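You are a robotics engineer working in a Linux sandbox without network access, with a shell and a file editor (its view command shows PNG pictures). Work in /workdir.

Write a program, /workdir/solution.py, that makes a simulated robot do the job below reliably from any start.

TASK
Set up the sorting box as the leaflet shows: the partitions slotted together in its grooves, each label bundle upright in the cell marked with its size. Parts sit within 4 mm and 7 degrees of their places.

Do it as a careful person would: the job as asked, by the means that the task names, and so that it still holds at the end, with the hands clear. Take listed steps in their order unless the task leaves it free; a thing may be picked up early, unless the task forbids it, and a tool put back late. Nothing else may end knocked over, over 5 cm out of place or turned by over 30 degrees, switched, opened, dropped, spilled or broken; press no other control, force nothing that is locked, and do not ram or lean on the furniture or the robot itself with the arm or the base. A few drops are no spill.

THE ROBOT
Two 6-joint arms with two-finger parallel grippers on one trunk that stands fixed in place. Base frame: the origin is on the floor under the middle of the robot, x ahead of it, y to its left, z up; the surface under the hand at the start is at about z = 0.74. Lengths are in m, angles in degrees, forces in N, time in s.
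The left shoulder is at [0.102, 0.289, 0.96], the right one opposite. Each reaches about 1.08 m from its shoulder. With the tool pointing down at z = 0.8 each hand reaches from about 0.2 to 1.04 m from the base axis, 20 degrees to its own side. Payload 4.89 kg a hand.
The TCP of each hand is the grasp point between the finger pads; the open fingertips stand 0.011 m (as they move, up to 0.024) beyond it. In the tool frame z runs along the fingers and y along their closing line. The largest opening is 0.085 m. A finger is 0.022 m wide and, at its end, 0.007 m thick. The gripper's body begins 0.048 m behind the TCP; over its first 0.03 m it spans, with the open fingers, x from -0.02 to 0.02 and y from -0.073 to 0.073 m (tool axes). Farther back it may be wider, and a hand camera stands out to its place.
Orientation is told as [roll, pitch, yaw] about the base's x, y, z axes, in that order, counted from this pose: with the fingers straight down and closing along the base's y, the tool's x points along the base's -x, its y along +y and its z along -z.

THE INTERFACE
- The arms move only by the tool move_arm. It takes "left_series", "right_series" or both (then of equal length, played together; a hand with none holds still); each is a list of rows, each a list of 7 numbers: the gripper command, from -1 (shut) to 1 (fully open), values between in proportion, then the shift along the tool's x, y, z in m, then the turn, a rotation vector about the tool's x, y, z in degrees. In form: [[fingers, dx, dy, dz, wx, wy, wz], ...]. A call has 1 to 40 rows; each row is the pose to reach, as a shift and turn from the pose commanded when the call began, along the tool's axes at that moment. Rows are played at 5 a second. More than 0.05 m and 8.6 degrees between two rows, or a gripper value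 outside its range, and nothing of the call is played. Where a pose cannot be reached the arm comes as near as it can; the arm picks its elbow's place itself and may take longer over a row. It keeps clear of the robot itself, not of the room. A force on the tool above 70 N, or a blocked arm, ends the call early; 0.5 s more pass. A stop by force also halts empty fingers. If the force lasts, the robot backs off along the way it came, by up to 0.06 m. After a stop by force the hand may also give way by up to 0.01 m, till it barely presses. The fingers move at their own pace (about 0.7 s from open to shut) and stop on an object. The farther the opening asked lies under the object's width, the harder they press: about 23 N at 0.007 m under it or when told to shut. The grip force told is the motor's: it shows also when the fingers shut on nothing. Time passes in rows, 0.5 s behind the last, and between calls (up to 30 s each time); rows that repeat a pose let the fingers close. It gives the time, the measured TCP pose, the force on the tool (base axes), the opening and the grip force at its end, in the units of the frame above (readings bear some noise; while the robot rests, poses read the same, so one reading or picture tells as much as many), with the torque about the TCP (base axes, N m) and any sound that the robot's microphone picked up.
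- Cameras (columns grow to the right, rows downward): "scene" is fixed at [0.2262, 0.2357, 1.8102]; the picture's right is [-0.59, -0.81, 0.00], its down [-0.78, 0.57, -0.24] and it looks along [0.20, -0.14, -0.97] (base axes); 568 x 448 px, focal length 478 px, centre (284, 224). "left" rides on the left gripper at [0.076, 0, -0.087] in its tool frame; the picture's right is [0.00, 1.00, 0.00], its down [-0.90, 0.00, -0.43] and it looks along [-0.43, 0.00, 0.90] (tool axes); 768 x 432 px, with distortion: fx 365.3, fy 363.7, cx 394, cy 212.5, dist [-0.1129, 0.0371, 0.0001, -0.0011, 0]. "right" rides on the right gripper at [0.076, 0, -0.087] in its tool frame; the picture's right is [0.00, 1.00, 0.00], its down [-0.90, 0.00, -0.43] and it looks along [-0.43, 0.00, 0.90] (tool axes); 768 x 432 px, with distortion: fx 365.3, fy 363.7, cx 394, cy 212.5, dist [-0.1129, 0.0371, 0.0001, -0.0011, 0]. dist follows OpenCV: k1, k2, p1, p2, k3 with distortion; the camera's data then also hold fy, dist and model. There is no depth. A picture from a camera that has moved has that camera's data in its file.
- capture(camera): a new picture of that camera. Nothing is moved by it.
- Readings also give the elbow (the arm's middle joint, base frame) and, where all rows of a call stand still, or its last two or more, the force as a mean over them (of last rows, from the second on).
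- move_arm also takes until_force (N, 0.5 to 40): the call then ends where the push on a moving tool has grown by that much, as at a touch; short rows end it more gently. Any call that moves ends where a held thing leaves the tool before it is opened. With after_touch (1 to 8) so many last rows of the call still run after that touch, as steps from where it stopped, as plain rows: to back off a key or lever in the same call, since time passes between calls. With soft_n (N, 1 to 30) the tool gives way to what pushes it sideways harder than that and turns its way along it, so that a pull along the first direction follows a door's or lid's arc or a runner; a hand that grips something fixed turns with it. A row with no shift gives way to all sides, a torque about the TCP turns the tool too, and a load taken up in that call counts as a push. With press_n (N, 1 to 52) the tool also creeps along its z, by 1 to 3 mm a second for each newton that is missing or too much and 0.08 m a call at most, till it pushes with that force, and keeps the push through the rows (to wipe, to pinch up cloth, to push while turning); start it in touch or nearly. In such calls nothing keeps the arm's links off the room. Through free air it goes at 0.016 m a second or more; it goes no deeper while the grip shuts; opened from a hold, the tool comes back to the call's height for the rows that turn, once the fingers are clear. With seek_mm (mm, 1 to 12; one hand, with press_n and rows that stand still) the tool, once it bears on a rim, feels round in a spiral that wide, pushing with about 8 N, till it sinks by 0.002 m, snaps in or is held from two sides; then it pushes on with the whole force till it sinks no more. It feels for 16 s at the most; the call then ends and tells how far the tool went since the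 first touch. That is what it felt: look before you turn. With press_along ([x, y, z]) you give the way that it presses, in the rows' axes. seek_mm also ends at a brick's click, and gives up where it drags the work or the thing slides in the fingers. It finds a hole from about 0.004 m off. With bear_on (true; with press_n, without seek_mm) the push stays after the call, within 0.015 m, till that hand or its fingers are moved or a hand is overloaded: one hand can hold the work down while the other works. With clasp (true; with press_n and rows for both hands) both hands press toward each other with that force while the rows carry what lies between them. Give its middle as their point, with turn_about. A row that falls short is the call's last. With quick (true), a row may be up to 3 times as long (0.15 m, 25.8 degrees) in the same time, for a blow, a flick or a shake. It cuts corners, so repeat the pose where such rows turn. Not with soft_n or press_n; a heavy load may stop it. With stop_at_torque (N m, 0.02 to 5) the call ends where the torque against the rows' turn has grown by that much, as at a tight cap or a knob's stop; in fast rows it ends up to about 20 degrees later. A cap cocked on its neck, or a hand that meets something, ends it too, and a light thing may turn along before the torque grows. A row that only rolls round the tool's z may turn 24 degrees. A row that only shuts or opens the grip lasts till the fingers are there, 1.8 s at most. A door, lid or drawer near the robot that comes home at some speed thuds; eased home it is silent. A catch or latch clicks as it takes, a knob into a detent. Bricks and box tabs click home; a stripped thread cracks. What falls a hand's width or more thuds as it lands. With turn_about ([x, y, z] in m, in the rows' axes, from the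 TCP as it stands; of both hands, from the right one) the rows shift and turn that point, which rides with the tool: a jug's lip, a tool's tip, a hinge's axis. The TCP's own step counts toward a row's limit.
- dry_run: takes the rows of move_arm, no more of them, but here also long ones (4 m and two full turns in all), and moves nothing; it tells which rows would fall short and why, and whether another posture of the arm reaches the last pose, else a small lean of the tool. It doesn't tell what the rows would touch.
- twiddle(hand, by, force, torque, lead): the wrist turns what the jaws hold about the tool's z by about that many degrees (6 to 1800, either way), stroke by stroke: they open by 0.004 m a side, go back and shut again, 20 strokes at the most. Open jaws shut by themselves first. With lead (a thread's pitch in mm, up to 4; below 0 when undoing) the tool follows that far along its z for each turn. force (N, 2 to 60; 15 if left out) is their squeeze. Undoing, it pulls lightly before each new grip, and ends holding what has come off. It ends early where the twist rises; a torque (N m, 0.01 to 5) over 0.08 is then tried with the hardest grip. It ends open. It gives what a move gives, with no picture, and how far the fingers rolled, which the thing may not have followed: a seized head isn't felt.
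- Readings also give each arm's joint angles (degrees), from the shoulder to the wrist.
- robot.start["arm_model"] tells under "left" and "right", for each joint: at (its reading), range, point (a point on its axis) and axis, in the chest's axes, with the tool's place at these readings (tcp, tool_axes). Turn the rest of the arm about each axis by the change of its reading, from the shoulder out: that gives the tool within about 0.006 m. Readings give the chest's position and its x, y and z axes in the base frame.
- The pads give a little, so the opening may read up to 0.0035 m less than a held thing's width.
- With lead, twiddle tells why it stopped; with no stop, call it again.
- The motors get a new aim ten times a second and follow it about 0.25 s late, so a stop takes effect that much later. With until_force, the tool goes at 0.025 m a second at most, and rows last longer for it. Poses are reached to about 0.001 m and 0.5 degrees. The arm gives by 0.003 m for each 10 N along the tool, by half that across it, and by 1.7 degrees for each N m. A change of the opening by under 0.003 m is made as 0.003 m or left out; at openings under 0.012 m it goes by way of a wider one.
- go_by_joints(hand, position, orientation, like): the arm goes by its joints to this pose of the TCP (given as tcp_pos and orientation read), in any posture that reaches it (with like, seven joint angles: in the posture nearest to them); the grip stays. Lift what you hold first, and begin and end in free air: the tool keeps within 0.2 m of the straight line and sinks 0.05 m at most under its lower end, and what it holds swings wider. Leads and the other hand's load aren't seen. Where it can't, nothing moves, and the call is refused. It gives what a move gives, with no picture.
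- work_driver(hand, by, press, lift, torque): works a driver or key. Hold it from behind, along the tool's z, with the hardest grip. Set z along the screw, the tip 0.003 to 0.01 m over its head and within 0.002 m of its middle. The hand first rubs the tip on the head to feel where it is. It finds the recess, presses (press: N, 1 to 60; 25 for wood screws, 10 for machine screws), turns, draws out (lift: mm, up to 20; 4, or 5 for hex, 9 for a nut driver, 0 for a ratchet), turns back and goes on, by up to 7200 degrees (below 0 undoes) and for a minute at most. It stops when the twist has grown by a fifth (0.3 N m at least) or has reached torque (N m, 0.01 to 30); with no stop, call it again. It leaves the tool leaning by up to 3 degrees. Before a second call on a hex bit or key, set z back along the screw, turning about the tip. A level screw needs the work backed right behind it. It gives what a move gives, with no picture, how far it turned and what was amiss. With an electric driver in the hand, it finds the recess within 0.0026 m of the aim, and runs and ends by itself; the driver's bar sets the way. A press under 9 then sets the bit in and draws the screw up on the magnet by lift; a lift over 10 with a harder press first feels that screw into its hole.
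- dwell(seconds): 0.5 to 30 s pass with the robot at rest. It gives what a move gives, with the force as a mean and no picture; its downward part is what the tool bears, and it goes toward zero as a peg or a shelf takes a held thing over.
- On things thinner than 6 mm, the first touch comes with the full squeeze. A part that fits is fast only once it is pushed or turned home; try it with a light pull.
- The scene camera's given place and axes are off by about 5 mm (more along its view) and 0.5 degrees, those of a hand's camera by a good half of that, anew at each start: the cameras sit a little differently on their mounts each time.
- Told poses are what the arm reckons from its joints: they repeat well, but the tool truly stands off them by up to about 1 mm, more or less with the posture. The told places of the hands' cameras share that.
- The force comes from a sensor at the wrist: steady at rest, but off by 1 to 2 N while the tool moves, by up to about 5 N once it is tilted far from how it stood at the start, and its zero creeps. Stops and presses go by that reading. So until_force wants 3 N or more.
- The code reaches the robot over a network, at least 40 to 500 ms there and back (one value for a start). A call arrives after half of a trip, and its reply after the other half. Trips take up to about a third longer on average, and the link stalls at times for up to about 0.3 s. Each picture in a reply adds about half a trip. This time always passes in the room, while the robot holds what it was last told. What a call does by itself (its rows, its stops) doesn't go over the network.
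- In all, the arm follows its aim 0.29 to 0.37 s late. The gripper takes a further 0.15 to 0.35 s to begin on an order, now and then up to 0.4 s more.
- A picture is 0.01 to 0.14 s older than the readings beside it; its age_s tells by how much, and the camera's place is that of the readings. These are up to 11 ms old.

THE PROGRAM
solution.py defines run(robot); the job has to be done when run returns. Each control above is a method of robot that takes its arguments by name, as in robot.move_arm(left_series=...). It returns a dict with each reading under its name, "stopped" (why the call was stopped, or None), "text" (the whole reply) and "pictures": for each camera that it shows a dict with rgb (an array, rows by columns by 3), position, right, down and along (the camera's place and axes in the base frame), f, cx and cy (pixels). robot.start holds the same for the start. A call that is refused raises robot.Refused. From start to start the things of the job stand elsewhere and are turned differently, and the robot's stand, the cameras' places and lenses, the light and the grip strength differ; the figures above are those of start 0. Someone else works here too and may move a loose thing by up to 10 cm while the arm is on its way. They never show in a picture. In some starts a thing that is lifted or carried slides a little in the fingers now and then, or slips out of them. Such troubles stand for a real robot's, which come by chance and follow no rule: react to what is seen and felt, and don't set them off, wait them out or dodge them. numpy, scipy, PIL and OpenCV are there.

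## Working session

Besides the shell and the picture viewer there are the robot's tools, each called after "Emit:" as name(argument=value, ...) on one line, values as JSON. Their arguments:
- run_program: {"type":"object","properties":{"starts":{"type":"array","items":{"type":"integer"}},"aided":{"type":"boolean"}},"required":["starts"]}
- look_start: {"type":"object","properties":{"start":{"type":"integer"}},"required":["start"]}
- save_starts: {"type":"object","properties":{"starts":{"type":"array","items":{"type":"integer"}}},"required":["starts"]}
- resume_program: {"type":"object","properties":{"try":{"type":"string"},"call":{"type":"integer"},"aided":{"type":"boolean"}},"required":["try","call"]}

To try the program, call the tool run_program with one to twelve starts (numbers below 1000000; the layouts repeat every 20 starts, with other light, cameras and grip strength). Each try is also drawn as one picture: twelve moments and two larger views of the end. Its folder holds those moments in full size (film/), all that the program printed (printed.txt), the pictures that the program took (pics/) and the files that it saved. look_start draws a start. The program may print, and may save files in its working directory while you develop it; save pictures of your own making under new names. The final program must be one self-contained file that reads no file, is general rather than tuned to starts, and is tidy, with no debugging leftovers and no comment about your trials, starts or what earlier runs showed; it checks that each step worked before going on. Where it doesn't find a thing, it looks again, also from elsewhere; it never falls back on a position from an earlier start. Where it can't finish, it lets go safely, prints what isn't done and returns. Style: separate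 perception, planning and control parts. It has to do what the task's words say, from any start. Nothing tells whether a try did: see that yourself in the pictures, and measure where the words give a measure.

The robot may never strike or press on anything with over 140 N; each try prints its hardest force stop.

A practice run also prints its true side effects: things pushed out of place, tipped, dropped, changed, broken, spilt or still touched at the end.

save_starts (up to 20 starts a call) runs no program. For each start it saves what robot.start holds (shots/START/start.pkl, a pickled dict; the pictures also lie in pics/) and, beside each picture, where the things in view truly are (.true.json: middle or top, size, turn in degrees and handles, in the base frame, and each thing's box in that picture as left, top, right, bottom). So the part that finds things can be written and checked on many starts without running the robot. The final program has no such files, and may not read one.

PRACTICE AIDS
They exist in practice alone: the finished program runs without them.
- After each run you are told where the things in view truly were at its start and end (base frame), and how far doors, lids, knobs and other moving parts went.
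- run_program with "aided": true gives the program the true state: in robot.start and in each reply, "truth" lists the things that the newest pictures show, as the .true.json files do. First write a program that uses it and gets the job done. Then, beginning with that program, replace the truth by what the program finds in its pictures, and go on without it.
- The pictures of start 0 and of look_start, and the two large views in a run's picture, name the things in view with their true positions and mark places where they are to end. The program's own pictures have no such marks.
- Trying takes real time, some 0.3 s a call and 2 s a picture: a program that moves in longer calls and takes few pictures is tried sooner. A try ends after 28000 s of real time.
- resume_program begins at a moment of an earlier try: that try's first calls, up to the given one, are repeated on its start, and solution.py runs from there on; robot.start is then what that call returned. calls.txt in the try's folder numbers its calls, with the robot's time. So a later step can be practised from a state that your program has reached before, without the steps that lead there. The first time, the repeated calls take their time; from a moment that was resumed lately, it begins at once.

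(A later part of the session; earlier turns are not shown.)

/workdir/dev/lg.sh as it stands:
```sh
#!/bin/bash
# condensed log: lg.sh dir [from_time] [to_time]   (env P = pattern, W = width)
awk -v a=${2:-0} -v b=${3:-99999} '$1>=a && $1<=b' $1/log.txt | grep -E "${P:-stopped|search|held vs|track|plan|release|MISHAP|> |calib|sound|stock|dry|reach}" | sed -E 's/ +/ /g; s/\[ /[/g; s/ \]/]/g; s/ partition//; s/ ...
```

```bash
cd /workdir && P="MISHAP|> |release|held vs|track |SABO" W=150 dev/lg.sh runs/022_start100 | head -150
```

```text
 68.5 > install long
 68.5 > look_at long
 84.9 track long True seated False [162.9 -75.2 -12.1] [0.1 -0.2 0.1] dbg2
 84.9 > pick left long
 100.3 > insert
 104.4 #41 l rows 14 at [444.7 88.8 904.4] off [0.4 -0.5 -0.4] [-0.1 0.2 -0.1] op 0.0 F [0.7 0.4 -0.4] j7 -66 SABOTAGE drop heard: thud
 104.4 MISHAP the long has slipped out of the fingers
 104.4 > recover
 107.0 > look_round long
 126.7 > look_at long
 147.7 track long True seated False [122.9 -58.1 -11.4] [0.1 0. 0.1] dbg4
 147.7 > pick left long
 163.6 MISHAP the long has slipped out of the fingers
 163.6 > recover
 166.2 > look_round long
 185.7 > look_at long
 204.8 track long True seated False [123.4 -57.4 -12.7] [0.3 -0.1 0.4] dbg6
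 204.8 > pick left long
 220.8 > insert
 233.4 held vs seat True [-0.8 -0.8 45.3] [0.1 3.3 -0.2] dbg7
 237.8 held vs seat True [0.5 0.1 33.1] [-0.1 2.8 0.3] dbg8
 241.5 held vs seat True [0.4 0.2 26.9] [0.1 0.2 0.1] dbg9
 241.5 release height 0.0
 254.5 track long True seated True [0.4 -0.3 0.1] [0. -0.1 0.] dbg10
 254.5 > install left cross
 254.5 > look_at left cross
 272.3 track left cross True seated False [0.1 138.8 -12.1] [-0.1 -0.2 90.] dbg11
 272.3 > pick left left cross
 285.0 > insert
 301.6 #125 l rows 16 at [424.1 78.4 867.2] off [0.3 0.2 0.3] [-0. -0.1 -0.1] op 0.0 F [0.1 -0.2 0.4] j7 29 SABOTAGE drop
 301.6 MISHAP the left cross has slipped out of the fingers
 301.6 > recover
 306.4 > look_round left cross
 333.9 > install right cross
 333.9 > look_at right cross
 348.6 track right cross True seated False [74.8 -186.7 -11.5] [-0.5 0.5 -90.] dbg13
 348.6 > pick left right cross
 361.4 > insert
 375.8 held vs seat True [0. 0.9 47.6] [-0.1 6.3 0.] dbg14
 380.5 held vs seat True [-0.2 0.4 33.3] [-0.1 6.8 0.3] dbg15
 384.6 held vs seat True [-0.5 -0.3 26.7] [-0.1 -0.1 0.2] dbg16
 384.6 release height 0.0
 397.7 track right cross True seated True [-0.6 -0.1 0.1] [0.1 0.7 -0.5] dbg17
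 397.7 > install S
 397.7 > look_at S
 414.4 track S True seated False [8.9 -106.3 -12.8] [-0.2 -0.1 -7.3] dbg18
 414.4 > pick left S
 428.2 > insert
 436.3 #184 l rows 32 at [465.4 102.9 888.1] off [0.3 0.1 0.5] [0.1 -0.1 0.] op 0.0 F [1.2 0.3 -0.1] j7 81 SABOTAGE drop
 436.3 MISHAP the S has slipped out of the fingers
 436.3 > recover
 438.9 > look_round S
 459.2 > look_at S
 475.1 track S True seated False [0.7 -23.1 33.8] [-0.3 0.2 -42.] dbg20
 475.1 > pick left S
 488.1 > insert
 504.7 held vs seat True [0.5 0.3 54.5] [0.1 1.5 0.4] dbg21
 510.8 held vs seat True [0.2 0.5 28.] [0. -0.1 0.2] dbg22
 510.8 release height 0.0
 524.0 track S True seated True [-0. 0.7 -0.2] [-0.2 0.6 -0.1] dbg23
 524.0 > install M
 524.0 > look_at M
 540.9 track M True seated False [44.2 83.1 -12.7] [0.2 -0.3 -63.4] dbg24
 540.9 > pick left M
 555.0 SABOTAGE box belief [-47.5 6.9 0.]
 555.0 > insert
 568.6 MISHAP the box is not where it was
 568.6 > recover
 574.7 > survey
 607.7 > insert
 630.0 held vs seat True [0.1 0.7 51.6] [-0. -1.3 -0.1] dbg26
 635.8 held vs seat True [0.2 0.4 27.5] [0.1 -1.4 -0.1] dbg27
 635.8 release height 0.0
 648.9 track M True seated True [0.1 0.5 -0.1] [-0.1 -0.4 -0.1] dbg28
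 648.9 > install L
 648.9 > look_at L
 666.9 track L True seated False [179. 88.8 -12.2] [0.2 0.1 36.6] dbg29
 666.9 > pick left L
 681.1 > insert
 693.9 held vs seat True [0. 0.4 54.1] [0. -0.5 0.1] dbg30
 699.8 held vs seat True [-0.1 0.1 28.1] [0.3 0.4 0.1] dbg31
 699.8 release height 0.0
 713.0 track L True seated True [0.2 -0.2 -0.] [-0.3 0.5 0.3] dbg32
 713.0 > install XL
 713.0 > look_at XL
 729.8 track XL True seated False [37.2 90.1 -12.] [0.5 0.3 85.2] dbg33
 729.8 > pick left XL
 740.3 MISHAP the fingers have missed the XL
 740.3 > recover
 746.7 > survey
 771.0 > look_at XL
 791.9 track XL True seated False [-7.5 96.9 -12.3] [0.3 0.3 82.4] dbg35
 791.9 > pick left XL
 805.2 > insert
 819.8 held vs seat True [1.7 0.6 54.9] [-0.1 -0.6 -0.1] dbg36
 825.5 held vs seat True [0. -0.1 28.1] [0.2 -0.9 -0.2] dbg37
 825.5 release height 0.0
 835.1 held vs seat True [-0.6 -0.1 53.8] [0.2 0.9 0.3] dbg38
 840.8 held vs seat True [0.2 -0.1 28.2] [0.2 -0.6 0.3] dbg39
 840.8 release height 0.0
 850.7 held vs seat True [-1.3 -0.2 53.7] [-0.1 0.8 -0.2] dbg40
 856.6 held vs seat True [-0.2 0.1 27.5] [0.1 -0.4 -0.2] dbg41
 856.6 release height 0.0
 866.5 held vs seat True [-0. -0.7 53.8] [-0.1 0.4 -0.1] dbg42
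 872.1 held vs seat True [0.6 0.2 27.8] [-0.1 -0.3 -0.1] dbg43
 872.1 release height 0.0
 881.9 held vs seat True [-0.1 -0.2 53.7] [0.1 0.8 -0.1] dbg44
 887.3 held vs seat True [0. -0.4 28.6] [-0.1 -0.3 -0.1] dbg45
 887.3 release height 0.0
 897.0 held vs seat True [-0.2 -0.1 53.7] [-0.2 0.6 0.] dbg46
 902.7 held vs seat True [0.5 0.4 27.7] [-0.1 -0.5 -0.] dbg47
 902.7 release height 0.0
 910.9 MISHAP the XL does not go in
 910.9 > recover
 915.6 > survey
 948.9 > insert
 969.5 held vs seat True [-2.3 0.2 50.1] [-0.4 6.7 0.1] dbg49
 975.0 held vs seat True [0.1 0.8 54.] [0.2 0.3 0.1] dbg50
 980.9 held vs seat True [-0.1 -0. 28.] [0.2 -0.3 0.1] dbg51
 980.9 release height 0.0
 990.9 held vs seat True [-0.3 0.3 53.8] [-0.1 0.6 0.2] dbg52
 996.8 held vs seat True [-0.1 0.1 27.8] [-0.1 0.1 -0.3] dbg53
 996.8 release height 0.0
1007.1 held vs seat True [-0.4 -0.1 53.1] [0.4 0.3 0.1] dbg54
1013.1 held vs seat True [0.5 0.5 28.1] [0.1 -0.5 0.2] dbg55
1013.1 release height 0.0
1023.2 held vs seat True [-0.4 -0.1 53.9] [-0.1 0.7 -0.3] dbg56
1029.4 held vs seat True [0.3 -0.1 27.9] [-0.4 -0.4 -0.3] dbg57
1029.4 release height 0.0
1039.6 held vs seat True [-0.1 0.3 53.7] [0.1 0.6 0.2] dbg58
1045.3 held vs seat True [0.3 -0.2 27.8] [-0.1 -0.3 0.2] dbg59
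1045.3 release height 0.0
1054.1 MISHAP the XL does not go in
1054.1 > recover
1058.6 > survey
1091.5 > put_aside left
1091.5 > set_down left
1118.5 > look_at XL
1126.1 track XL True seated False [198.2 81.4 -12.2] [0.4 -0.2 -89.3] dbg61
1126.1 > pick left XL
1139.1 > insert
1154.9 held vs seat True [1.8 0. 54.1] [-0.3 -0.1 -0.] dbg62
1160.5 held vs seat True [0.7 0.1 27.6] [0.1 -0.8 -0.] dbg63
1160.5 release height 0.0
1170.4 held vs seat True [-0.9 0.8 53.4] [-0.2 0.3 0.] dbg64
1175.8 held vs seat True [0.5 0.7 28.1] [-0.2 -0.1 0.] dbg65
1175.8 release height 0.0
1185.7 held vs seat True [-0.3 0.1 53.5] [-0.2 0.4 0.] dbg66
1191.5 held vs seat True [0.1 0.3 28.4] [0.2 -0.3 -0.] dbg67
1191.5 release height 0.0
```

```bash
cd /workdir && awk '$1>=791 && $1<=850' runs/022_start100/log.txt | cut -c1-230; P="plan" dev/lg.sh runs/022_start100 | tail -20
```

```text
 791.9      #340 l rows 14 at [314.9  95.  888.6] off [-0.  -0.2 -0. ] [ 0.   0.  -0.1] op 84.9 F [0.2 0.1 0.7] j7 25 
 791.9      #341 capture left
 791.9    follow bundle XL q1.10 [-0.3  0.1 -0. ] [ 0.3  0.1 -0.2]
 791.9   track bundle XL True seated False [ -7.5  96.9 -12.3] [ 0.3  0.3 82.4] dbg35
 791.9   plan left bundle XL ('grasp', '[ 7.   0.  34.7] [180.  -0.   0.]', 30, 50, 'cost 1.8', False)
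 791.9 > pick left bundle XL
 795.2      #343 l rows 5 at [322.   93.9 842.3] off [ 0.1 -0.6 -0.3] [0.1 0.2 0.2] op 49.9 F [ 0.7 -0.5  0.6] j7 24 
 798.3      #344 l rows 11 feel at [322.7  93.5 806.7] off [-0.6 -0.7  0.3] [0.1 0.2 0.2] op 49.9 F [-0.1 -0.7  0.9] j7 24 
 800.8      #345 l rows 5 at [322.7  93.5 806.9] off [-0.5 -0.6  0. ] [0.1 0.1 0.1] op 30.1 F [-0.1 -0.3  1.2] j7 24 
 803.1      #346 l rows 7 at [322.3  93.8 826.3] off [-0.  -0.3  0.6] [0.1 0.2 0.1] op 30.1 F [ 0.5 -0.1 -0.8] j7 24 
 805.2      #347 l rows 6 at [322.1  94.4 888.5] off [0.3 0.3 0.1] [0.1 0.2 0.1] op 30.1 F [ 0.  -0.5 -0.3] j7 24 
 805.2 > insert
 809.5      #348 l rows 17 at [412.7 108.9 885.3] off [-0.2 -0.5 -0. ] [-0.  -0.   0.1] op 30.1 F [-0.2 -0.2  0.5] j7 114 
 814.5      #349 r rows 21 at [ 479.4 -293.9  998.4] off [ 0.3 -0.3 -0.5] [-0.  0. -0.] op 85.0 F [-0.2 -0.1  1.3] j7 -93 
 817.2      #350 r rows 9 at [ 555.9 -124.4  930.3] off [ 0.5 -0.4  0.4] [-0.  -0.3  0.2] op 85.0 F [-0.3  0.3  0.8] j7 -125 
 819.8      #351 l rows 9 feel at [412.5 108.8 874.2] off [-0.1 -0.3 -0.9] [-0.  -0.   0.1] op 30.1 F [-0.3 -0.4  0.1] j7 114 
 819.8      #352 capture left
 819.8      #353 capture right
 819.8    follow box q0.79 [0.1 0.  0. ] [-0. -0.  0.]
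 819.8    follow bundle XL q0.87 [ 1.7  0.3 -0. ] [-0.1 -0.6  0. ]
 819.8   held vs seat True [ 1.7  0.6 54.9] [-0.1 -0.6 -0.1] dbg36
 825.5      #354 l rows 16 feel at [411.5 110.4 847.4] off [-0.3  0.3  0. ] [0.3 0.2 0.1] op 30.1 F [0.6 0.1 0.4] j7 114 
 825.5      #355 capture left
 825.5      #356 capture right
 825.5    follow box q0.74 [0.1 0.2 0. ] [ 0.  0. -0.]
 825.5    follow bundle XL q0.77 [0.3 0.2 0.1] [-0.  -0.7  0. ]
 825.5   held vs seat True [ 0.  -0.1 28.1] [ 0.2 -0.9 -0.2] dbg37
 825.5   release height 0.0
 829.6      #357 l rows 12 feel at [412.2 109.9 830.7] off [ -0.3  -0.5 -12.3] [0.  0.2 0.1] op 30.1 F [ 0.7 -1.   1.8] j7 115 stopped in row 9 (left hand): the force on the tool changed by as much
 831.9      #358 l rows 7 at [411.4 110.2 850.5] off [-0.3  0.8  0.2] [-0.1  0.  -0. ] op 30.1 F [-0.2 -0.8 -0.4] j7 115 
 833.6      #359 l rows 4 at [411.4 110.3 873.4] off [-0.3  0.7  0. ] [-0.1  0.  -0. ] op 30.1 F [-0.1 -0.2 -0.1] j7 115 
 835.1      #360 l rows 3 feel at [411.4 110.2 873.2] off [-0.3  0.3  0.2] [ 0.2 -0.2 -0.4] op 30.1 F [ 0.  -0.2  0. ] j7 116 
 835.1      #361 capture left
 835.1      #362 capture right
 835.1    follow box q0.79 [-0.   0.1  0. ] [ 0.  0. -0.]
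 835.1    follow bundle XL q0.84 [-0.3 -0.1  0.1] [-0.   0.7 -0. ]
 835.1   held vs seat True [-0.6 -0.1 53.8] [0.2 0.9 0.3] dbg38
 840.8      #363 l rows 17 feel at [411.4 110.5 847.5] off [-0.3  0.3 -0.2] [ 0.2  0.1 -0.3] op 30.1 F [-0.2 -0.2  0.5] j7 115 
 840.8      #364 capture left
 840.8      #365 capture right
 840.8    follow box q0.77 [ 0.2  0.1 -0. ] [-0. -0. -0.]
 840.8    follow bundle XL q0.78 [ 0.7  0.1 -0.1] [-0.  -0.5 -0. ]
 840.8   held vs seat True [ 0.2 -0.1 28.2] [ 0.2 -0.6  0.3] dbg39
 840.8   release height 0.0
 845.3      #366 l rows 12 feel at [411.3 109.7 826.5] off [ 0.5  0.3 -8.1] [ 0.3 -0.  -0.3] op 30.1 F [ 0.3 -0.7  1.6] j7 115 stopped in row 10 (left hand): the force on the tool changed by as muc
 847.5      #367 l rows 7 at [410.8 110.1 846.5] off [-0.4  0.5  0. ] [0. 0. 0.] op 30.1 F [-0.1 -0.1 -0.5] j7 115 
 849.2      #368 l rows 4 at [410.8 110.  873.2] off [-0.2  0.4  0.2] [0. 0. 0.] op 30.1 F [ 0.   0.1 -0.3] j7 115 
 84.9 plan left long ('grasp', '[0. 0. 44.4] [180. 0. 0.]', 3, 23, 'cost 1.5', False)
 147.7 plan left long ('grasp', '[0. 0. 44.4] [180. 0. 0.]', 3, 23, 'cost 3.8', False)
 204.8 plan left long ('grasp', '[0. 0. 44.4] [180. 0. 0.]', 3, 23, 'cost 4.7', False)
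 272.3 plan left left cross ('grasp', '[0. 0. 59.4] [180. 0. 0.]', 3, 23, 'cost 0.3', False)
 348.6 plan left right cross ('grasp', '[0. 0. 59.4] [180. 0. 0.]', 3, 23, 'cost 0.2', False)
 414.4 plan left S ('grasp', '[0. 0. 34.7] [180. -0. 0.]', 30, 50, 'cost 0.4', False)
 475.1 plan left S ('grasp', '[0. 0. 34.7] [0. 180. 0.]', 30, 50, 'cost 0.2', False)
 540.9 plan left M ('grasp', '[0. 0. 34.7] [180. -0. 0.]', 30, 50, 'cost 0.1', False)
 666.9 plan left L ('grasp', '[0. 0. 34.7] [0. 180. 0.]', 30, 44, 'cost 4.3', False)
 729.8 plan left XL ('grasp', '[0. 0. 34.7] [180. -0. 0.]', 30, 50, 'cost 0.0', False)
 791.9 plan left XL ('grasp', '[7. 0. 34.7] [180. -0. 0.]', 30, 50, 'cost 1.8', False)
1126.1 plan left XL ('grasp', '[7. 0. 34.7] [180. -0. 0.]', 30, 50, 'cost 1.8', False)
1421.7 plan left XXL ('grasp', '[0. 0. 34.7] [0. 180. 0.]', 30, 50, 'cost 0.0', False)
1778.2 plan left XXL ('grasp', '[0. 0. 34.7] [180. -0. 0.]', 30, 50, 'cost 0.0', False)
2129.6 plan left XXL ('grasp', '[0. 0. 34.7] [180. -0. 0.]', 30, 50, 'cost 0.0', False)
2461.8 plan left XXXL ('grasp', '[0. 0. 34.7] [180. -0. 0.]', 30, 50, 'cost 0.3', False)
2517.3 plan left XXXL ('grasp', '[0. 0. 34.7] [180. -0. 0.]', 30, 50, 'cost 0.3', False)
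```

```bash
cd /workdir && P="MISHAP|> |track |SABO|stock" W=150 dev/lg.sh runs/022_start100 1200 4000 | head -170
```

```text
1246.8 MISHAP the XL does not go in
1246.8 > recover
1251.3 > survey
1283.9 stock dbg74 missing ['S', 'bundle M']
1283.9 > insert
1372.7 track XL False seated True [0. 0. -0.] [-0. 0. 0.] dbg83
1372.7 > look_round XL
1408.5 > install XXL
1408.5 > look_at XXL
1421.7 track XXL True seated False [65.2 -138.8 -15.4] [16. -8.3 58.1] dbg85
1421.7 > pick left XXL
1437.3 > insert
1542.0 MISHAP the XXL does not go in
1542.0 > recover
1546.7 > survey
1579.4 stock dbg98 missing ['S', 'bundle M']
1579.4 > insert
1697.1 MISHAP the XXL does not go in
1697.1 > recover
1701.7 > survey
1736.2 stock dbg111 missing ['S', 'bundle M']
1736.2 > put_aside left
1736.2 > set_down left
1769.1 > look_at XXL
1778.2 track XXL True seated False [150.1 40.6 -12.2] [0.2 -0.2 -87.4] dbg112
1778.2 > pick left XXL
1792.4 > insert
1900.1 MISHAP the XXL does not go in
1900.1 > recover
1904.5 > survey
1938.7 stock dbg125 missing ['S', 'bundle M']
1938.7 > insert
2055.8 MISHAP the XXL does not go in
2055.8 > recover
2060.3 > survey
2093.1 stock dbg138 missing ['S', 'bundle M']
2093.1 > put_aside left
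2093.1 > set_down left
2121.0 > look_at XXL
2129.6 track XXL True seated False [149.3 45.2 -12.1] [0.3 -0.3 -87.3] dbg139
2129.6 > pick left XXL
2142.9 > insert
2249.1 MISHAP the XXL does not go in
2249.1 > recover
2253.6 > survey
2289.3 stock dbg152 missing ['S', 'bundle M']
2289.3 > insert
2410.4 track XXL False seated True [0. -0. 0.] [0. -0. 0.] dbg165
2410.4 > look_round XXL
2446.5 > install XXXL
2446.5 > look_at XXXL
2461.8 track XXXL True seated False [-165. 86.3 -11.8] [-0.3 0.2 -42.4] dbg167
2461.8 > pick left XXXL
2475.4 > insert
2478.4 MISHAP the XXXL has slipped out of the fingers
2478.4 > recover
2481.0 > look_round XXXL
2500.6 > look_at XXXL
2517.3 track XXXL True seated False [-115.2 59.1 -12.2] [-0.2 -0. 25.9] dbg169
2517.3 > pick left XXXL
2530.5 > insert
2563.8 track XXXL True seated True [-0.1 -0.2 -0.2] [-0.3 -0.3 0.2] dbg172
2563.8 > inspect
2592.4 track long True seated True [0.4 0.6 0.] [0.7 -0.2 0.1] 
2592.4 track left cross True seated True [-0.1 -0.3 0.2] [-0.1 0.6 -0.3] 
2592.4 track right cross True seated True [-0.5 -0. 0.1] [0.2 0.5 -0.2] 
2592.4 track L True seated True [0.4 -0.2 -0.2] [-0.1 0.3 -0.] 
2592.4 track XL True seated True [0.4 -0.1 -0.2] [0.7 -1. 0.6] 
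2592.4 track XXL True seated True [1. 0.8 -0.3] [1. -0.3 0.1] 
2592.4 track XXXL True seated True [-0.7 -0.1 0.1] [0.3 0.9 0.2] 
2592.4 > survey
2620.5 stock dbg173 missing ['S', 'bundle M', 'bundle XXL']
2620.5 > install long
2620.5 > install left cross
2620.5 > install right cross
2620.5 > install S
2620.5 > search_for S
2620.5 > survey
2657.4 stock dbg174 missing ['S', 'bundle M', 'bundle XXL']
2685.6 > install M
2685.6 > search_for M
2685.6 > survey
2712.9 stock dbg176 missing ['M', 'bundle XXL']
2739.4 > install L
2739.4 > install XL
2739.4 > install XXL
2739.4 > search_for XXL
2739.4 > survey
2766.7 stock dbg178 missing ['S', 'bundle XXL']
3115.2 > install XXXL
3115.2 > inspect
3136.8 track long True seated True [0.4 0.6 0.] [0.7 -0.2 0.1] 
3136.8 track left cross True seated True [-0.1 -0.3 0.2] [-0.1 0.6 -0.3] 
3136.8 track right cross True seated True [-0.5 -0. 0.1] [0.2 0.5 -0.2] 
3136.8 track M True seated True [1. -1.8 -0.2] [-0.2 -0. -0.3] 
3136.8 track L True seated True [0.4 -0.1 -0.2] [-0. 0.2 0.] 
3136.8 track XL True seated True [0.4 0. -0.2] [1. -1. 0.6] 
3136.8 track XXXL True seated True [-0.7 -0. 0.2] [0.4 0.9 0.3] 
3136.8 > survey
3164.5 stock dbg199 missing ['S', 'bundle XXL']
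3164.5 > install long
3164.5 > install left cross
3164.5 > install right cross
3164.5 > install S
3164.5 > search_for S
3164.5 > survey
3199.9 stock dbg200 missing ['S', 'bundle XXL']
3226.8 > install M
3226.8 > install L
3226.8 > install XL
3226.8 > install XXL
3226.8 > search_for XXL
3226.8 > survey
3253.7 stock dbg202 missing ['S', 'bundle XXL']
3601.0 > install XXXL
3601.0 > inspect
3622.4 track long True seated True [0.4 0.6 0.] [0.7 -0.2 0.1] 
3622.4 track left cross True seated True [-0.1 -0.3 0.2] [-0.1 0.6 -0.3] 
3622.4 track right cross True seated True [-0.5 -0. 0.1] [0.2 0.5 -0.2] 
3622.4 track M True seated True [1.1 -1.8 -0.3] [-0.2 -0.3 -0.4] 
3622.4 track L True seated True [0.4 -0. -0.3] [0.2 0.3 0.1] 
3622.4 track XL True seated True [0.6 0.1 -0.2] [1.1 -1.8 0.6] 
3622.4 track XXXL True seated True [-0.7 -0. 0.2] [0.3 0.9 0.3] 
3622.4 > survey
3650.0 stock dbg223 missing ['S', 'bundle XXL']
3650.0 > finish
```

```bash
cd /workdir && ls runs/022_start100 | head -20; ls runs/022_start100/dbg_037* runs/022_start100/dbg_083* runs/022_start100/dbg_173*; grep -E "feel at.*stopped" runs/022_start100/log.txt | cut -c1-150 | sed -E 's/ +/ /g' | awk 'NR%2==0' | head -40
```

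```text
calls.txt
caps.pkl
dbg_001_stock.jpg
dbg_002_track.jpg
dbg_003_fallen.jpg
dbg_004_track.jpg
dbg_005_fallen.jpg
dbg_006_track.jpg
dbg_007_held.jpg
dbg_008_held.jpg
dbg_009_held.jpg
dbg_010_track.jpg
dbg_011_track.jpg
dbg_012_fallen.jpg
dbg_013_track.jpg
dbg_014_held.jpg
dbg_015_held.jpg
dbg_016_held.jpg
dbg_017_track.jpg
dbg_018_track.jpg
runs/022_start100/dbg_037_held.jpg
runs/022_start100/dbg_083_track.jpg
runs/022_start100/dbg_173_stock.jpg
 829.6 #357 l rows 12 feel at [412.2 109.9 830.7] off [ -0.3 -0.5 -12.3] [0. 0.2 0.1] op 30.1 F [ 0.7 -1. 1.8] j7 115 stopped in row 9 (left 
 861.1 #375 l rows 12 feel at [411.9 110.7 826.7] off [-0.7 -0.3 -8.1] [-0. 0.2 0.1] op 30.1 F [-0.4 -0.4 1.9] j7 115 stopped in row 10 (left
 891.6 #393 l rows 12 feel at [411.4 110.1 826.5] off [-0.2 0.1 -8.1] [0.2 0.2 0. ] op 30.1 F [-0.8 0. 1.4] j7 115 stopped in row 10 (left ha
 985.5 #436 l rows 12 feel at [412. 112.4 826.7] off [ 0.5 -0.4 -5.3] [ 0.2 0.3 -0.1] op 30.1 F [-0.3 -0.4 1. ] j7 112 stopped in row 10 (left
1017.8 #454 l rows 12 feel at [411.9 112.3 826.7] off [ 0.6 -0.4 -5.2] [ 0.4 -0. -0.1] op 30.1 F [-0.3 -0.6 1.3] j7 112 stopped in row 10 (left
1050.2 #472 l rows 12 feel at [411.6 112.2 827. ] off [ 0.6 -0.1 -5.4] [ 0.2 0.2 -0.2] op 30.1 F [-0.6 -0.5 1.4] j7 112 stopped in row 11 (left
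1164.9 #522 l rows 12 feel at [411.1 110.3 826.5] off [-0.1 0.9 -7.9] [0.3 0.3 0. ] op 30.1 F [-0.6 -0.3 0.1] j7 114 stopped in row 9 (left han
1195.9 #540 l rows 12 feel at [411.5 110.2 826.5] off [-0.1 0. -7.9] [0.3 0.3 0. ] op 30.1 F [-0.5 -0.9 1.5] j7 114 stopped in row 10 (left ha
1227.3 #558 l rows 12 feel at [411.5 109.9 826.7] off [ 0.2 0.2 -8.1] [ 0.1 0.1 -0.2] op 30.1 F [-0.5 -0.5 0.3] j7 115 stopped in row 9 (left 
1316.5 #597 l rows 12 feel at [411.8 110.6 826.7] off [ 0.6 0.1 -6.2] [ 0.2 -0.1 -0.2] op 30.1 F [-0.2 -0.5 0.9] j7 113 stopped in row 11 (left
1348.0 #615 l rows 12 feel at [412. 110.7 826.4] off [ 0.7 -0. -5.8] [0.2 0.1 0.2] op 30.1 F [ 0. -0.7 1.5] j7 112 stopped in row 11 (left ha
1476.2 #674 l rows 12 feel at [413.9 55.5 831.4] off [ -0.3 0.3 -13.3] [-0.1 0.3 0.3] op 30.1 F [-0.1 -0.4 1. ] j7 -62 stopped in row 8 (le
1506.7 #692 l rows 12 feel at [413.7 55.7 829.7] off [ 0. 0.1 -11.9] [-0.3 0.3 -0.2] op 30.1 F [-0.2 -0.4 -0.3] j7 -61 stopped in row 9 (le
1538.0 #710 l rows 12 feel at [413.5 55.9 826.6] off [ 0.1 -0.2 -8.7] [ 0.1 0.1 -0.1] op 30.1 F [ 0.2 -0.4 1.3] j7 -62 stopped in row 9 (left 
1631.6 #750 l rows 12 feel at [414.2 56.3 826.4] off [ 0.4 0.5 -8.5] [-0.4 0.1 -0.1] op 30.1 F [-0.5 -0.6 0.9] j7 -62 stopped in row 10 (left
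1662.4 #768 l rows 12 feel at [413.4 55.2 826.6] off [-0.6 -0.3 -9. ] [-0.4 0.2 -0.1] op 30.1 F [-0.8 -0.5 1. ] j7 -62 stopped in row 10 (left
1693.1 #786 l rows 12 feel at [413.7 55.9 826.7] off [-0.1 -0.1 -9. ] [0.1 0.2 0.4] op 30.1 F [ 0.1 -0.2 0.7] j7 -62 stopped in row 9 (left han
1818.0 #838 l rows 12 feel at [413.5 56.8 826.6] off [-0. 0.3 -7.7] [-0. 0.1 0.2] op 30.1 F [0. 0.2 1.1] j7 118 stopped in row 9 (left han
1849.1 #856 l rows 12 feel at [413.6 56.5 826.6] off [ 0.2 0. -7.4] [-0.1 0. 0.2] op 30.1 F [-0.7 -0.1 2. ] j7 118 stopped in row 10 (left
1880.5 #874 l rows 12 feel at [413.7 56.9 826.5] off [ 0.1 -0.3 -7.5] [ 0.3 0.3 -0.2] op 30.1 F [-0.5 -0.3 0.8] j7 119 stopped in row 10 (left
1972.2 #915 l rows 12 feel at [413.7 56.3 826.3] off [ 0.3 -0.2 -7.2] [-0. 0.3 0.1] op 30.1 F [-0.5 0.1 2.2] j7 118 stopped in row 10 (left
2004.0 #933 l rows 12 feel at [413.3 56.3 826.6] off [ 0.2 0. -7.6] [-0.1 0.4 -0.3] op 30.1 F [-0.5 0.3 1.9] j7 119 stopped in row 10 (left
2036.1 #951 l rows 12 feel at [413.4 56. 826.3] off [ 0.5 0.1 -7.1] [ 0.3 0.4 -0.3] op 30.1 F [ 0.3 -1.1 1.2] j7 119 stopped in row 10 (left
2112.7 #984 l rows 12 feel at [453.3 -95. 807.6] off [ 0.5 -0.3 -7.6] [-0.2 -0. -0.1] op 30.1 F [-0.3 -0.3 0.9] j7 41 stopped in row 8 (left h
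2182.4 #1018 l rows 12 feel at [413.7 56.3 826.8] off [-0.1 0.1 -8.3] [-0.1 0. -0. ] op 30.1 F [-0.7 0.2 0.9] j7 118 stopped in row 9 (left
2213.6 #1036 l rows 12 feel at [414.2 56. 826.5] off [ 0.3 -0.6 -7.4] [ 0.3 0.1 -0. ] op 30.1 F [-0.6 -0.5 2. ] j7 118 stopped in row 10 (lef
2245.2 #1054 l rows 12 feel at [414.2 56.1 826.5] off [ 0.2 -0.5 -7.7] [0.3 0.3 0. ] op 30.1 F [ 0.2 -0.1 1.3] j7 118 stopped in row 10 (left h
2338.5 #1095 l rows 12 feel at [413.9 55.8 826.5] off [ 0.4 -0.3 -7.6] [-0. 0.1 0.1] op 30.1 F [-0.7 -0.7 1.9] j7 118 stopped in row 10 (lef
2370.2 #1113 l rows 12 feel at [413.7 56.4 826.4] off [-0.1 -0.1 -7.5] [0.1 0.1 0.1] op 30.1 F [-0.5 0.3 0.8] j7 118 stopped in row 10 (left h
2402.3 #1131 l rows 11 feel at [413.9 55.3 826.3] off [ 0.8 -0.1 -3.5] [ 0.5 -0. -0.1] op 30.1 F [-0.5 0.2 1.1] j7 119 stopped in row 11 (lef
```

View /workdir/runs/022_start100/dbg_037_held.jpg

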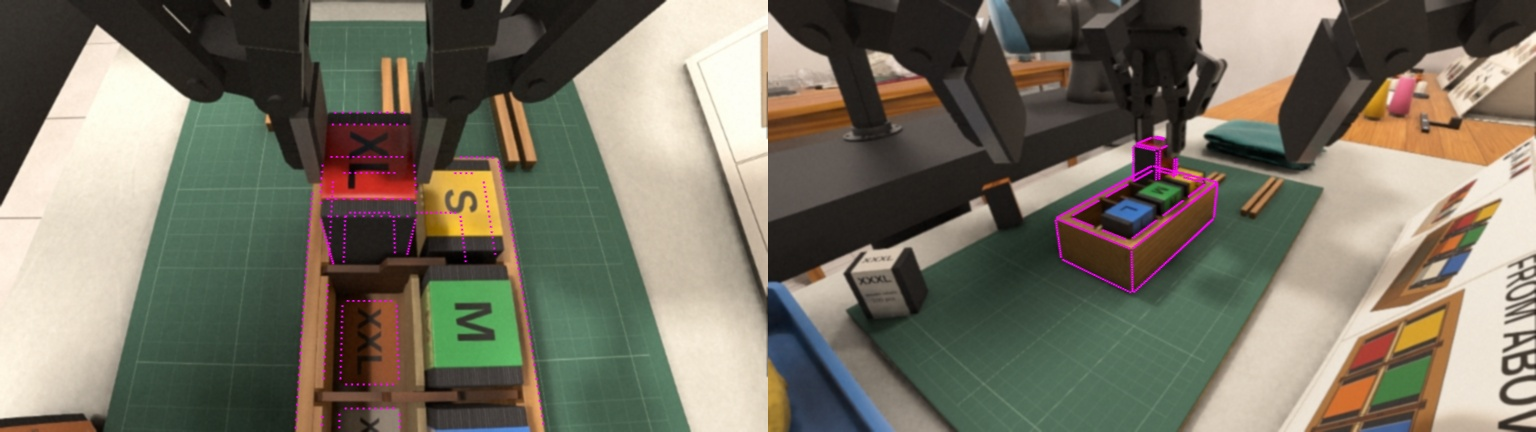

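```bash
cd /workdir && awk '$1>=746 && $1<=772' runs/022_start100/log.txt | grep -E "follow|search|stock" | cut -c1-200; awk '$1>=2563 && $1<=2690' runs/022_start100/log.txt | grep -E "follow|search|stock" | cut -c1-140; cat dev/t27.py; cat dev/crop.py
```

```text
 750.6    search box q0.78 [429.9  53.3 748.5] [ -0.1  -0.2 -90.4]
 750.6    follow box q0.83 [-0.1 -0.1  0. ] [ 0. -0. -0.]
 771.0    follow box q0.88 [-0.1  0.   0. ] [ 0. -0. -0.]
 771.0    follow long partition q0.93 [-0.   0.1  0.2] [ 0.1  0.2 -0.1]
 771.0    follow left cross partition q0.67 [ 0.  -0.  -0.4] [ 0.  -0.6  0.2]
 771.0    follow right cross partition q0.91 [ 0.  -0.1 -0.1] [0.  0.1 0.2]
 771.0    follow bundle M q0.79 [-0.1  0.2 -0.2] [ 0.8 -0.1  0.1]
 771.0    follow bundle L q0.82 [ 0.4  0.  -0.4] [ 0.1 -0.7 -0.8]
 771.0    follow bundle XL q0.11 [ 4.9 25.3 -0.1] [ 1.2 -0.6 11.3]
 771.0    follow bundle XXL q0.90 [-0.1  0.1 -0.1] [ 0.  -0.1  0. ]
 771.0    follow bundle XXXL q1.04 [0.1 0.2 0.2] [0.2 0.2 0. ]
 771.0    search bundle S q0.39 [ 364.1 -250.9  784.5] [-24.8  27.3  87. ]
 771.0    search bundle XL q0.92 [314.9  95.2 772.3] [  0.1   0.1 172.2]
 771.0   stock dbg34 missing ['bundle S']
2563.8    follow box q0.80 [0.2 0.2 0. ] [ 0.  0. -0.]
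2563.8    follow bundle XXXL q0.96 [-0.1 -0.2 -0.2] [-0.3 -0.3  0.2]
2592.4    follow box q0.77 [-0.1 -0.1  0. ] [ 0. -0. -0.]
2592.4    follow long partition q0.32 [ 0.1 -0.4  3.8] [-1.8 -0.3 -0. ]
2592.4    follow left cross partition q0.41 [0.  1.2 0.1] [ 1.2  0.1 -0.5]
2592.4    follow right cross partition q0.41 [0.  0.4 0.2] [0.4 2.3 0.2]
2592.4    follow bundle L q1.00 [ 0.2  0.3 -0.1] [ 0.5 -0.2  1.4]
2592.4    follow bundle XL q0.85 [-0.1  0.6  0. ] [ 1.   0.3 -0.5]
2592.4    follow bundle XXL q0.89 [ 0.2 -0.1 -0. ] [-0.2 -0.3  0.2]
2592.4    follow bundle XXXL q1.02 [-0.5  0.1  0.3] [0.6 1.2 0. ]
2599.9    search box q0.69 [432.6  54.1 749.2] [  0.1  -0.1 -92.2]
2599.9    follow box q0.83 [-0.  -0.1  0. ] [ 0.  0. -0.]
2620.5    follow box q0.79 [-0.1  0.2  0. ] [ 0.  -0.  -0.1]
2620.5    follow long partition q0.34 [-0.4  0.3 13.6] [-0.3 -0.5  0.1]
2620.5    follow left cross partition q0.30 [ 0.1 -4.4  6. ] [-6.8 -1.2  0.8]
2620.5    follow right cross partition q0.31 [-0.  -2.6 -0. ] [-3.3  2.3 -1.7]
2620.5    follow bundle L q0.79 [ 0.1  0.  -0.1] [-0.  -0.3  0.7]
2620.5    follow bundle XL q0.70 [-0.2 -0.5 -0.1] [-0.9  0.5  0.7]
2620.5    follow bundle XXL q0.51 [-0.  -0.4  0. ] [-0.7 -0.2  0.3]
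2620.5    follow bundle XXXL q0.89 [ 0.5 -0.1 -0.4] [-0.  -1.   0.7]
2620.5    search bundle S q0.36 [ 388.4 -267.5  773. ] [-13.2  15.5  42.1]
2620.5    search bundle M q0.19 [671.1 -66.2 780. ] [  3.    0.6 101.5]
2620.5    search bundle XXL q0.20 [664.3 -64.8 768.6] [ -4.9  -6.8 103.2]
2620.5   stock dbg173 missing ['bundle S', 'bundle M', 'bundle XXL']
2620.5 > search_for bundle S
2636.8    search box q0.70 [432.4  53.9 750. ] [  0.1  -0.1 -92.3]
2636.8    follow box q0.73 [-0.1 -0.1  0. ] [ 0.  0. -0.]
2657.4    follow box q0.71 [-0.3  0.3  0. ] [ 0. -0. -0.]
2657.4    follow long partition q0.47 [-0.   0.6  7.6] [ 0.1  0.2 -0. ]
2657.4    follow left cross partition q0.24 [ 0.  -0.2  5.7] [-2.2 -0.6 -2.6]
2657.4    follow right cross partition q0.27 [ 0.  -3.1 -0.3] [-4.6 -1.1 -0.2]
2657.4    follow bundle L q0.77 [ 0.  -0.1 -0. ] [-0.2 -0.1 -0.2]
2657.4    follow bundle XL q0.70 [-0. -0.  0.] [-0.   0.1  0.1]
2657.4    follow bundle XXXL q0.89 [ 0.1 -0.1  0.1] [-0.1 -0.1 -0. ]
2657.4    search bundle S q0.40 [ 392.5 -276.4  768.5] [-8.3 22.8 33.1]
2657.4    search bundle M q0.19 [671.3 -66.7 780. ] [ -0.4  -2.8 100.2]
2657.4    search bundle XXL q0.21 [650.8 -66.9 766.2] [-16.8 -24.7  98.7]
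2657.4   stock dbg174 missing ['bundle S', 'bundle M', 'bundle XXL']
2685.6    search_fallen bundle S q0.98 [451.   99.2 784.3] [ 123.7 -128.7    2.9] dbg175
2685.6 > search_for bundle M
__name__='x'
exec(open('/workdir/dev/crop.py').read())
rows=[]
for a in sys.argv[1:]:
    run_,t=a.split('@'); t=float(t); F,build=load_fits('runs/'+run_)
    f=[f for f in F if abs(f['t']-t)<0.06 and f['name']=='box'][0]
    views,thing,found,others=build(f); m=Matcher(views,BOX,others)
    print(a,'q%.2f'%f['q'],'col %.2f'%m.match(found.pose[None])[0],[np.round(edge_support([v],found,others),2).tolist() for v in views],[np.round(Matcher([v],BOX,others).tally(found.pose[None]).ravel(),1).tolist() for v in views],views[0].camera.gains)
    rows.append(np.hstack([crop(v,[found],found.middle,(175,100),2,marks=False) for v in (views*2)[:2]]))
cv2.imwrite('tmp/a.png',np.vstack(rows))
# crop.py RUN index_of_fit... : big crops round a held/tracked thing with its fit drawn
exec(open('/workdir/dev/common.py').read())
def shapes():
    d={p.name:p.shape for p in parts_in_order()}; d['box']=BOX; return d
def load_fits(run_):
    V,ns,cams=load_run(run_); F=pickle.load(open(run_+'/fits.pkl','rb')); S=shapes()
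    def build(f):
        views=[]
        for n,p,h,g in f['views']:
            v=V[n]; v.pose=p; v.hands=h; v.camera.gains=g; views.append(v)
        others=[Thing(n,S.get(n) or HOLDERS[LONG if l else CROSS],p) for n,l,p in f['others']]
        shape=S[f['name']]; shape=RACKED[shape] if f['racked'] else shape
        return views,Thing(f['name'],shape,f['pose']),Thing(f['name'],shape,f['found']),others
    return F,build
def crop(view,things,centre,half=(60,45),scale=7,marks=True):
    c=np.round(view.project(centre)).astype(int); x0,y0=c-half
    M=np.float32([[scale,0,-(x0-0.5)*scale-0.5],[0,scale,-(y0-0.5)*scale-0.5]])
    im=cv2.warpAffine(np.clip(view.image*1.15,0,255).astype(np.uint8)[:,:,::-1].copy(),M,(2*half[0]*scale,2*half[1]*scale),flags=cv2.INTER_CUBIC)
    for t in things if marks else []:
        _,p,_=visible_edges(view,t,things)
        for u in view.project(p): cv2.circle(im,tuple(np.round((M@np.r_[u,1])*16).astype(int)),24,(255,0,255) if t.shape is BOX else (255,255,0),-1,cv2.LINE_AA,4)
    return im[::-1,::-1].copy()
if __name__=='__main__':
    F,build=load_fits(sys.argv[1]); rows=[]
    for t in map(float,sys.argv[3:]):
        f=[f for f in F if abs(f['t']-t)<0.06 and f['name']!='box'][-1]
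        views,_,found,others=build(f)
        rows.append(np.hstack([crop(v,[found]+others,apply(found.pose,np.zeros(3)),(80,60),5) for v in views[:2]]))
    cv2.imwrite(sys.argv[2],np.vstack(rows))
```

```bash
cd /workdir && awk '$1>=524 && $1<=610' runs/022_start100/log.txt | grep -E "follow|search|stock" | cut -c1-200; ls runs/022_start100/dbg_025*
```

```text
 524.0    follow box q0.83 [0.1 0.1 0. ] [-0. -0. -0.]
 524.0    follow bundle S q0.75 [-0.   0.7 -0.2] [-0.2  0.6 -0.1]
 540.9    follow bundle M q1.06 [ 0.  -0.1 -0.5] [ 0.2 -0.3 -0.1]
 568.6    follow box q0.02 [ 6.4  7.2 -0. ] [-0.  -0.  -0.8]
 586.9    search box q0.77 [429.8  53.3 748. ] [ -0.1  -0.1 -90.5]
 586.9    follow box q0.93 [0. 0. 0.] [ 0. -0. -0.]
 607.7    follow box q0.89 [-0.1  0.   0. ] [ 0.  -0.   0.1]
 607.7    follow long partition q0.93 [ 0.   0.1 -0. ] [-0.1 -0.1  0.2]
 607.7    follow left cross partition q0.90 [ 0.  -0.   0.1] [-0.1  0.5 -0.1]
 607.7    follow right cross partition q0.87 [ 0.  -0.  -0.1] [-0.1 -0.5  0.2]
 607.7    follow bundle S q0.53 [ 0.4  0.1 -0.3] [ 0.5 -1.1  0.3]
 607.7    follow bundle L q0.85 [-0.1  0.1 -0.4] [0.  0.1 0. ]
 607.7    follow bundle XL q0.75 [ 0.2 -0.1 -0.2] [0.1 0.  0.2]
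 607.7    follow bundle XXL q0.94 [-0.3 -0.2 -0.1] [ 0.   0.2 -0.1]
 607.7    follow bundle XXXL q1.03 [-0.2  0.  -0.3] [-0.  -0.2  0.1]
 607.7    search bundle S q0.38 [ 394.7 -276.8  765.1] [88.4 60.   9.2]
 607.7   stock dbg25 missing ['bundle S']
runs/022_start100/dbg_025_stock.jpg
```

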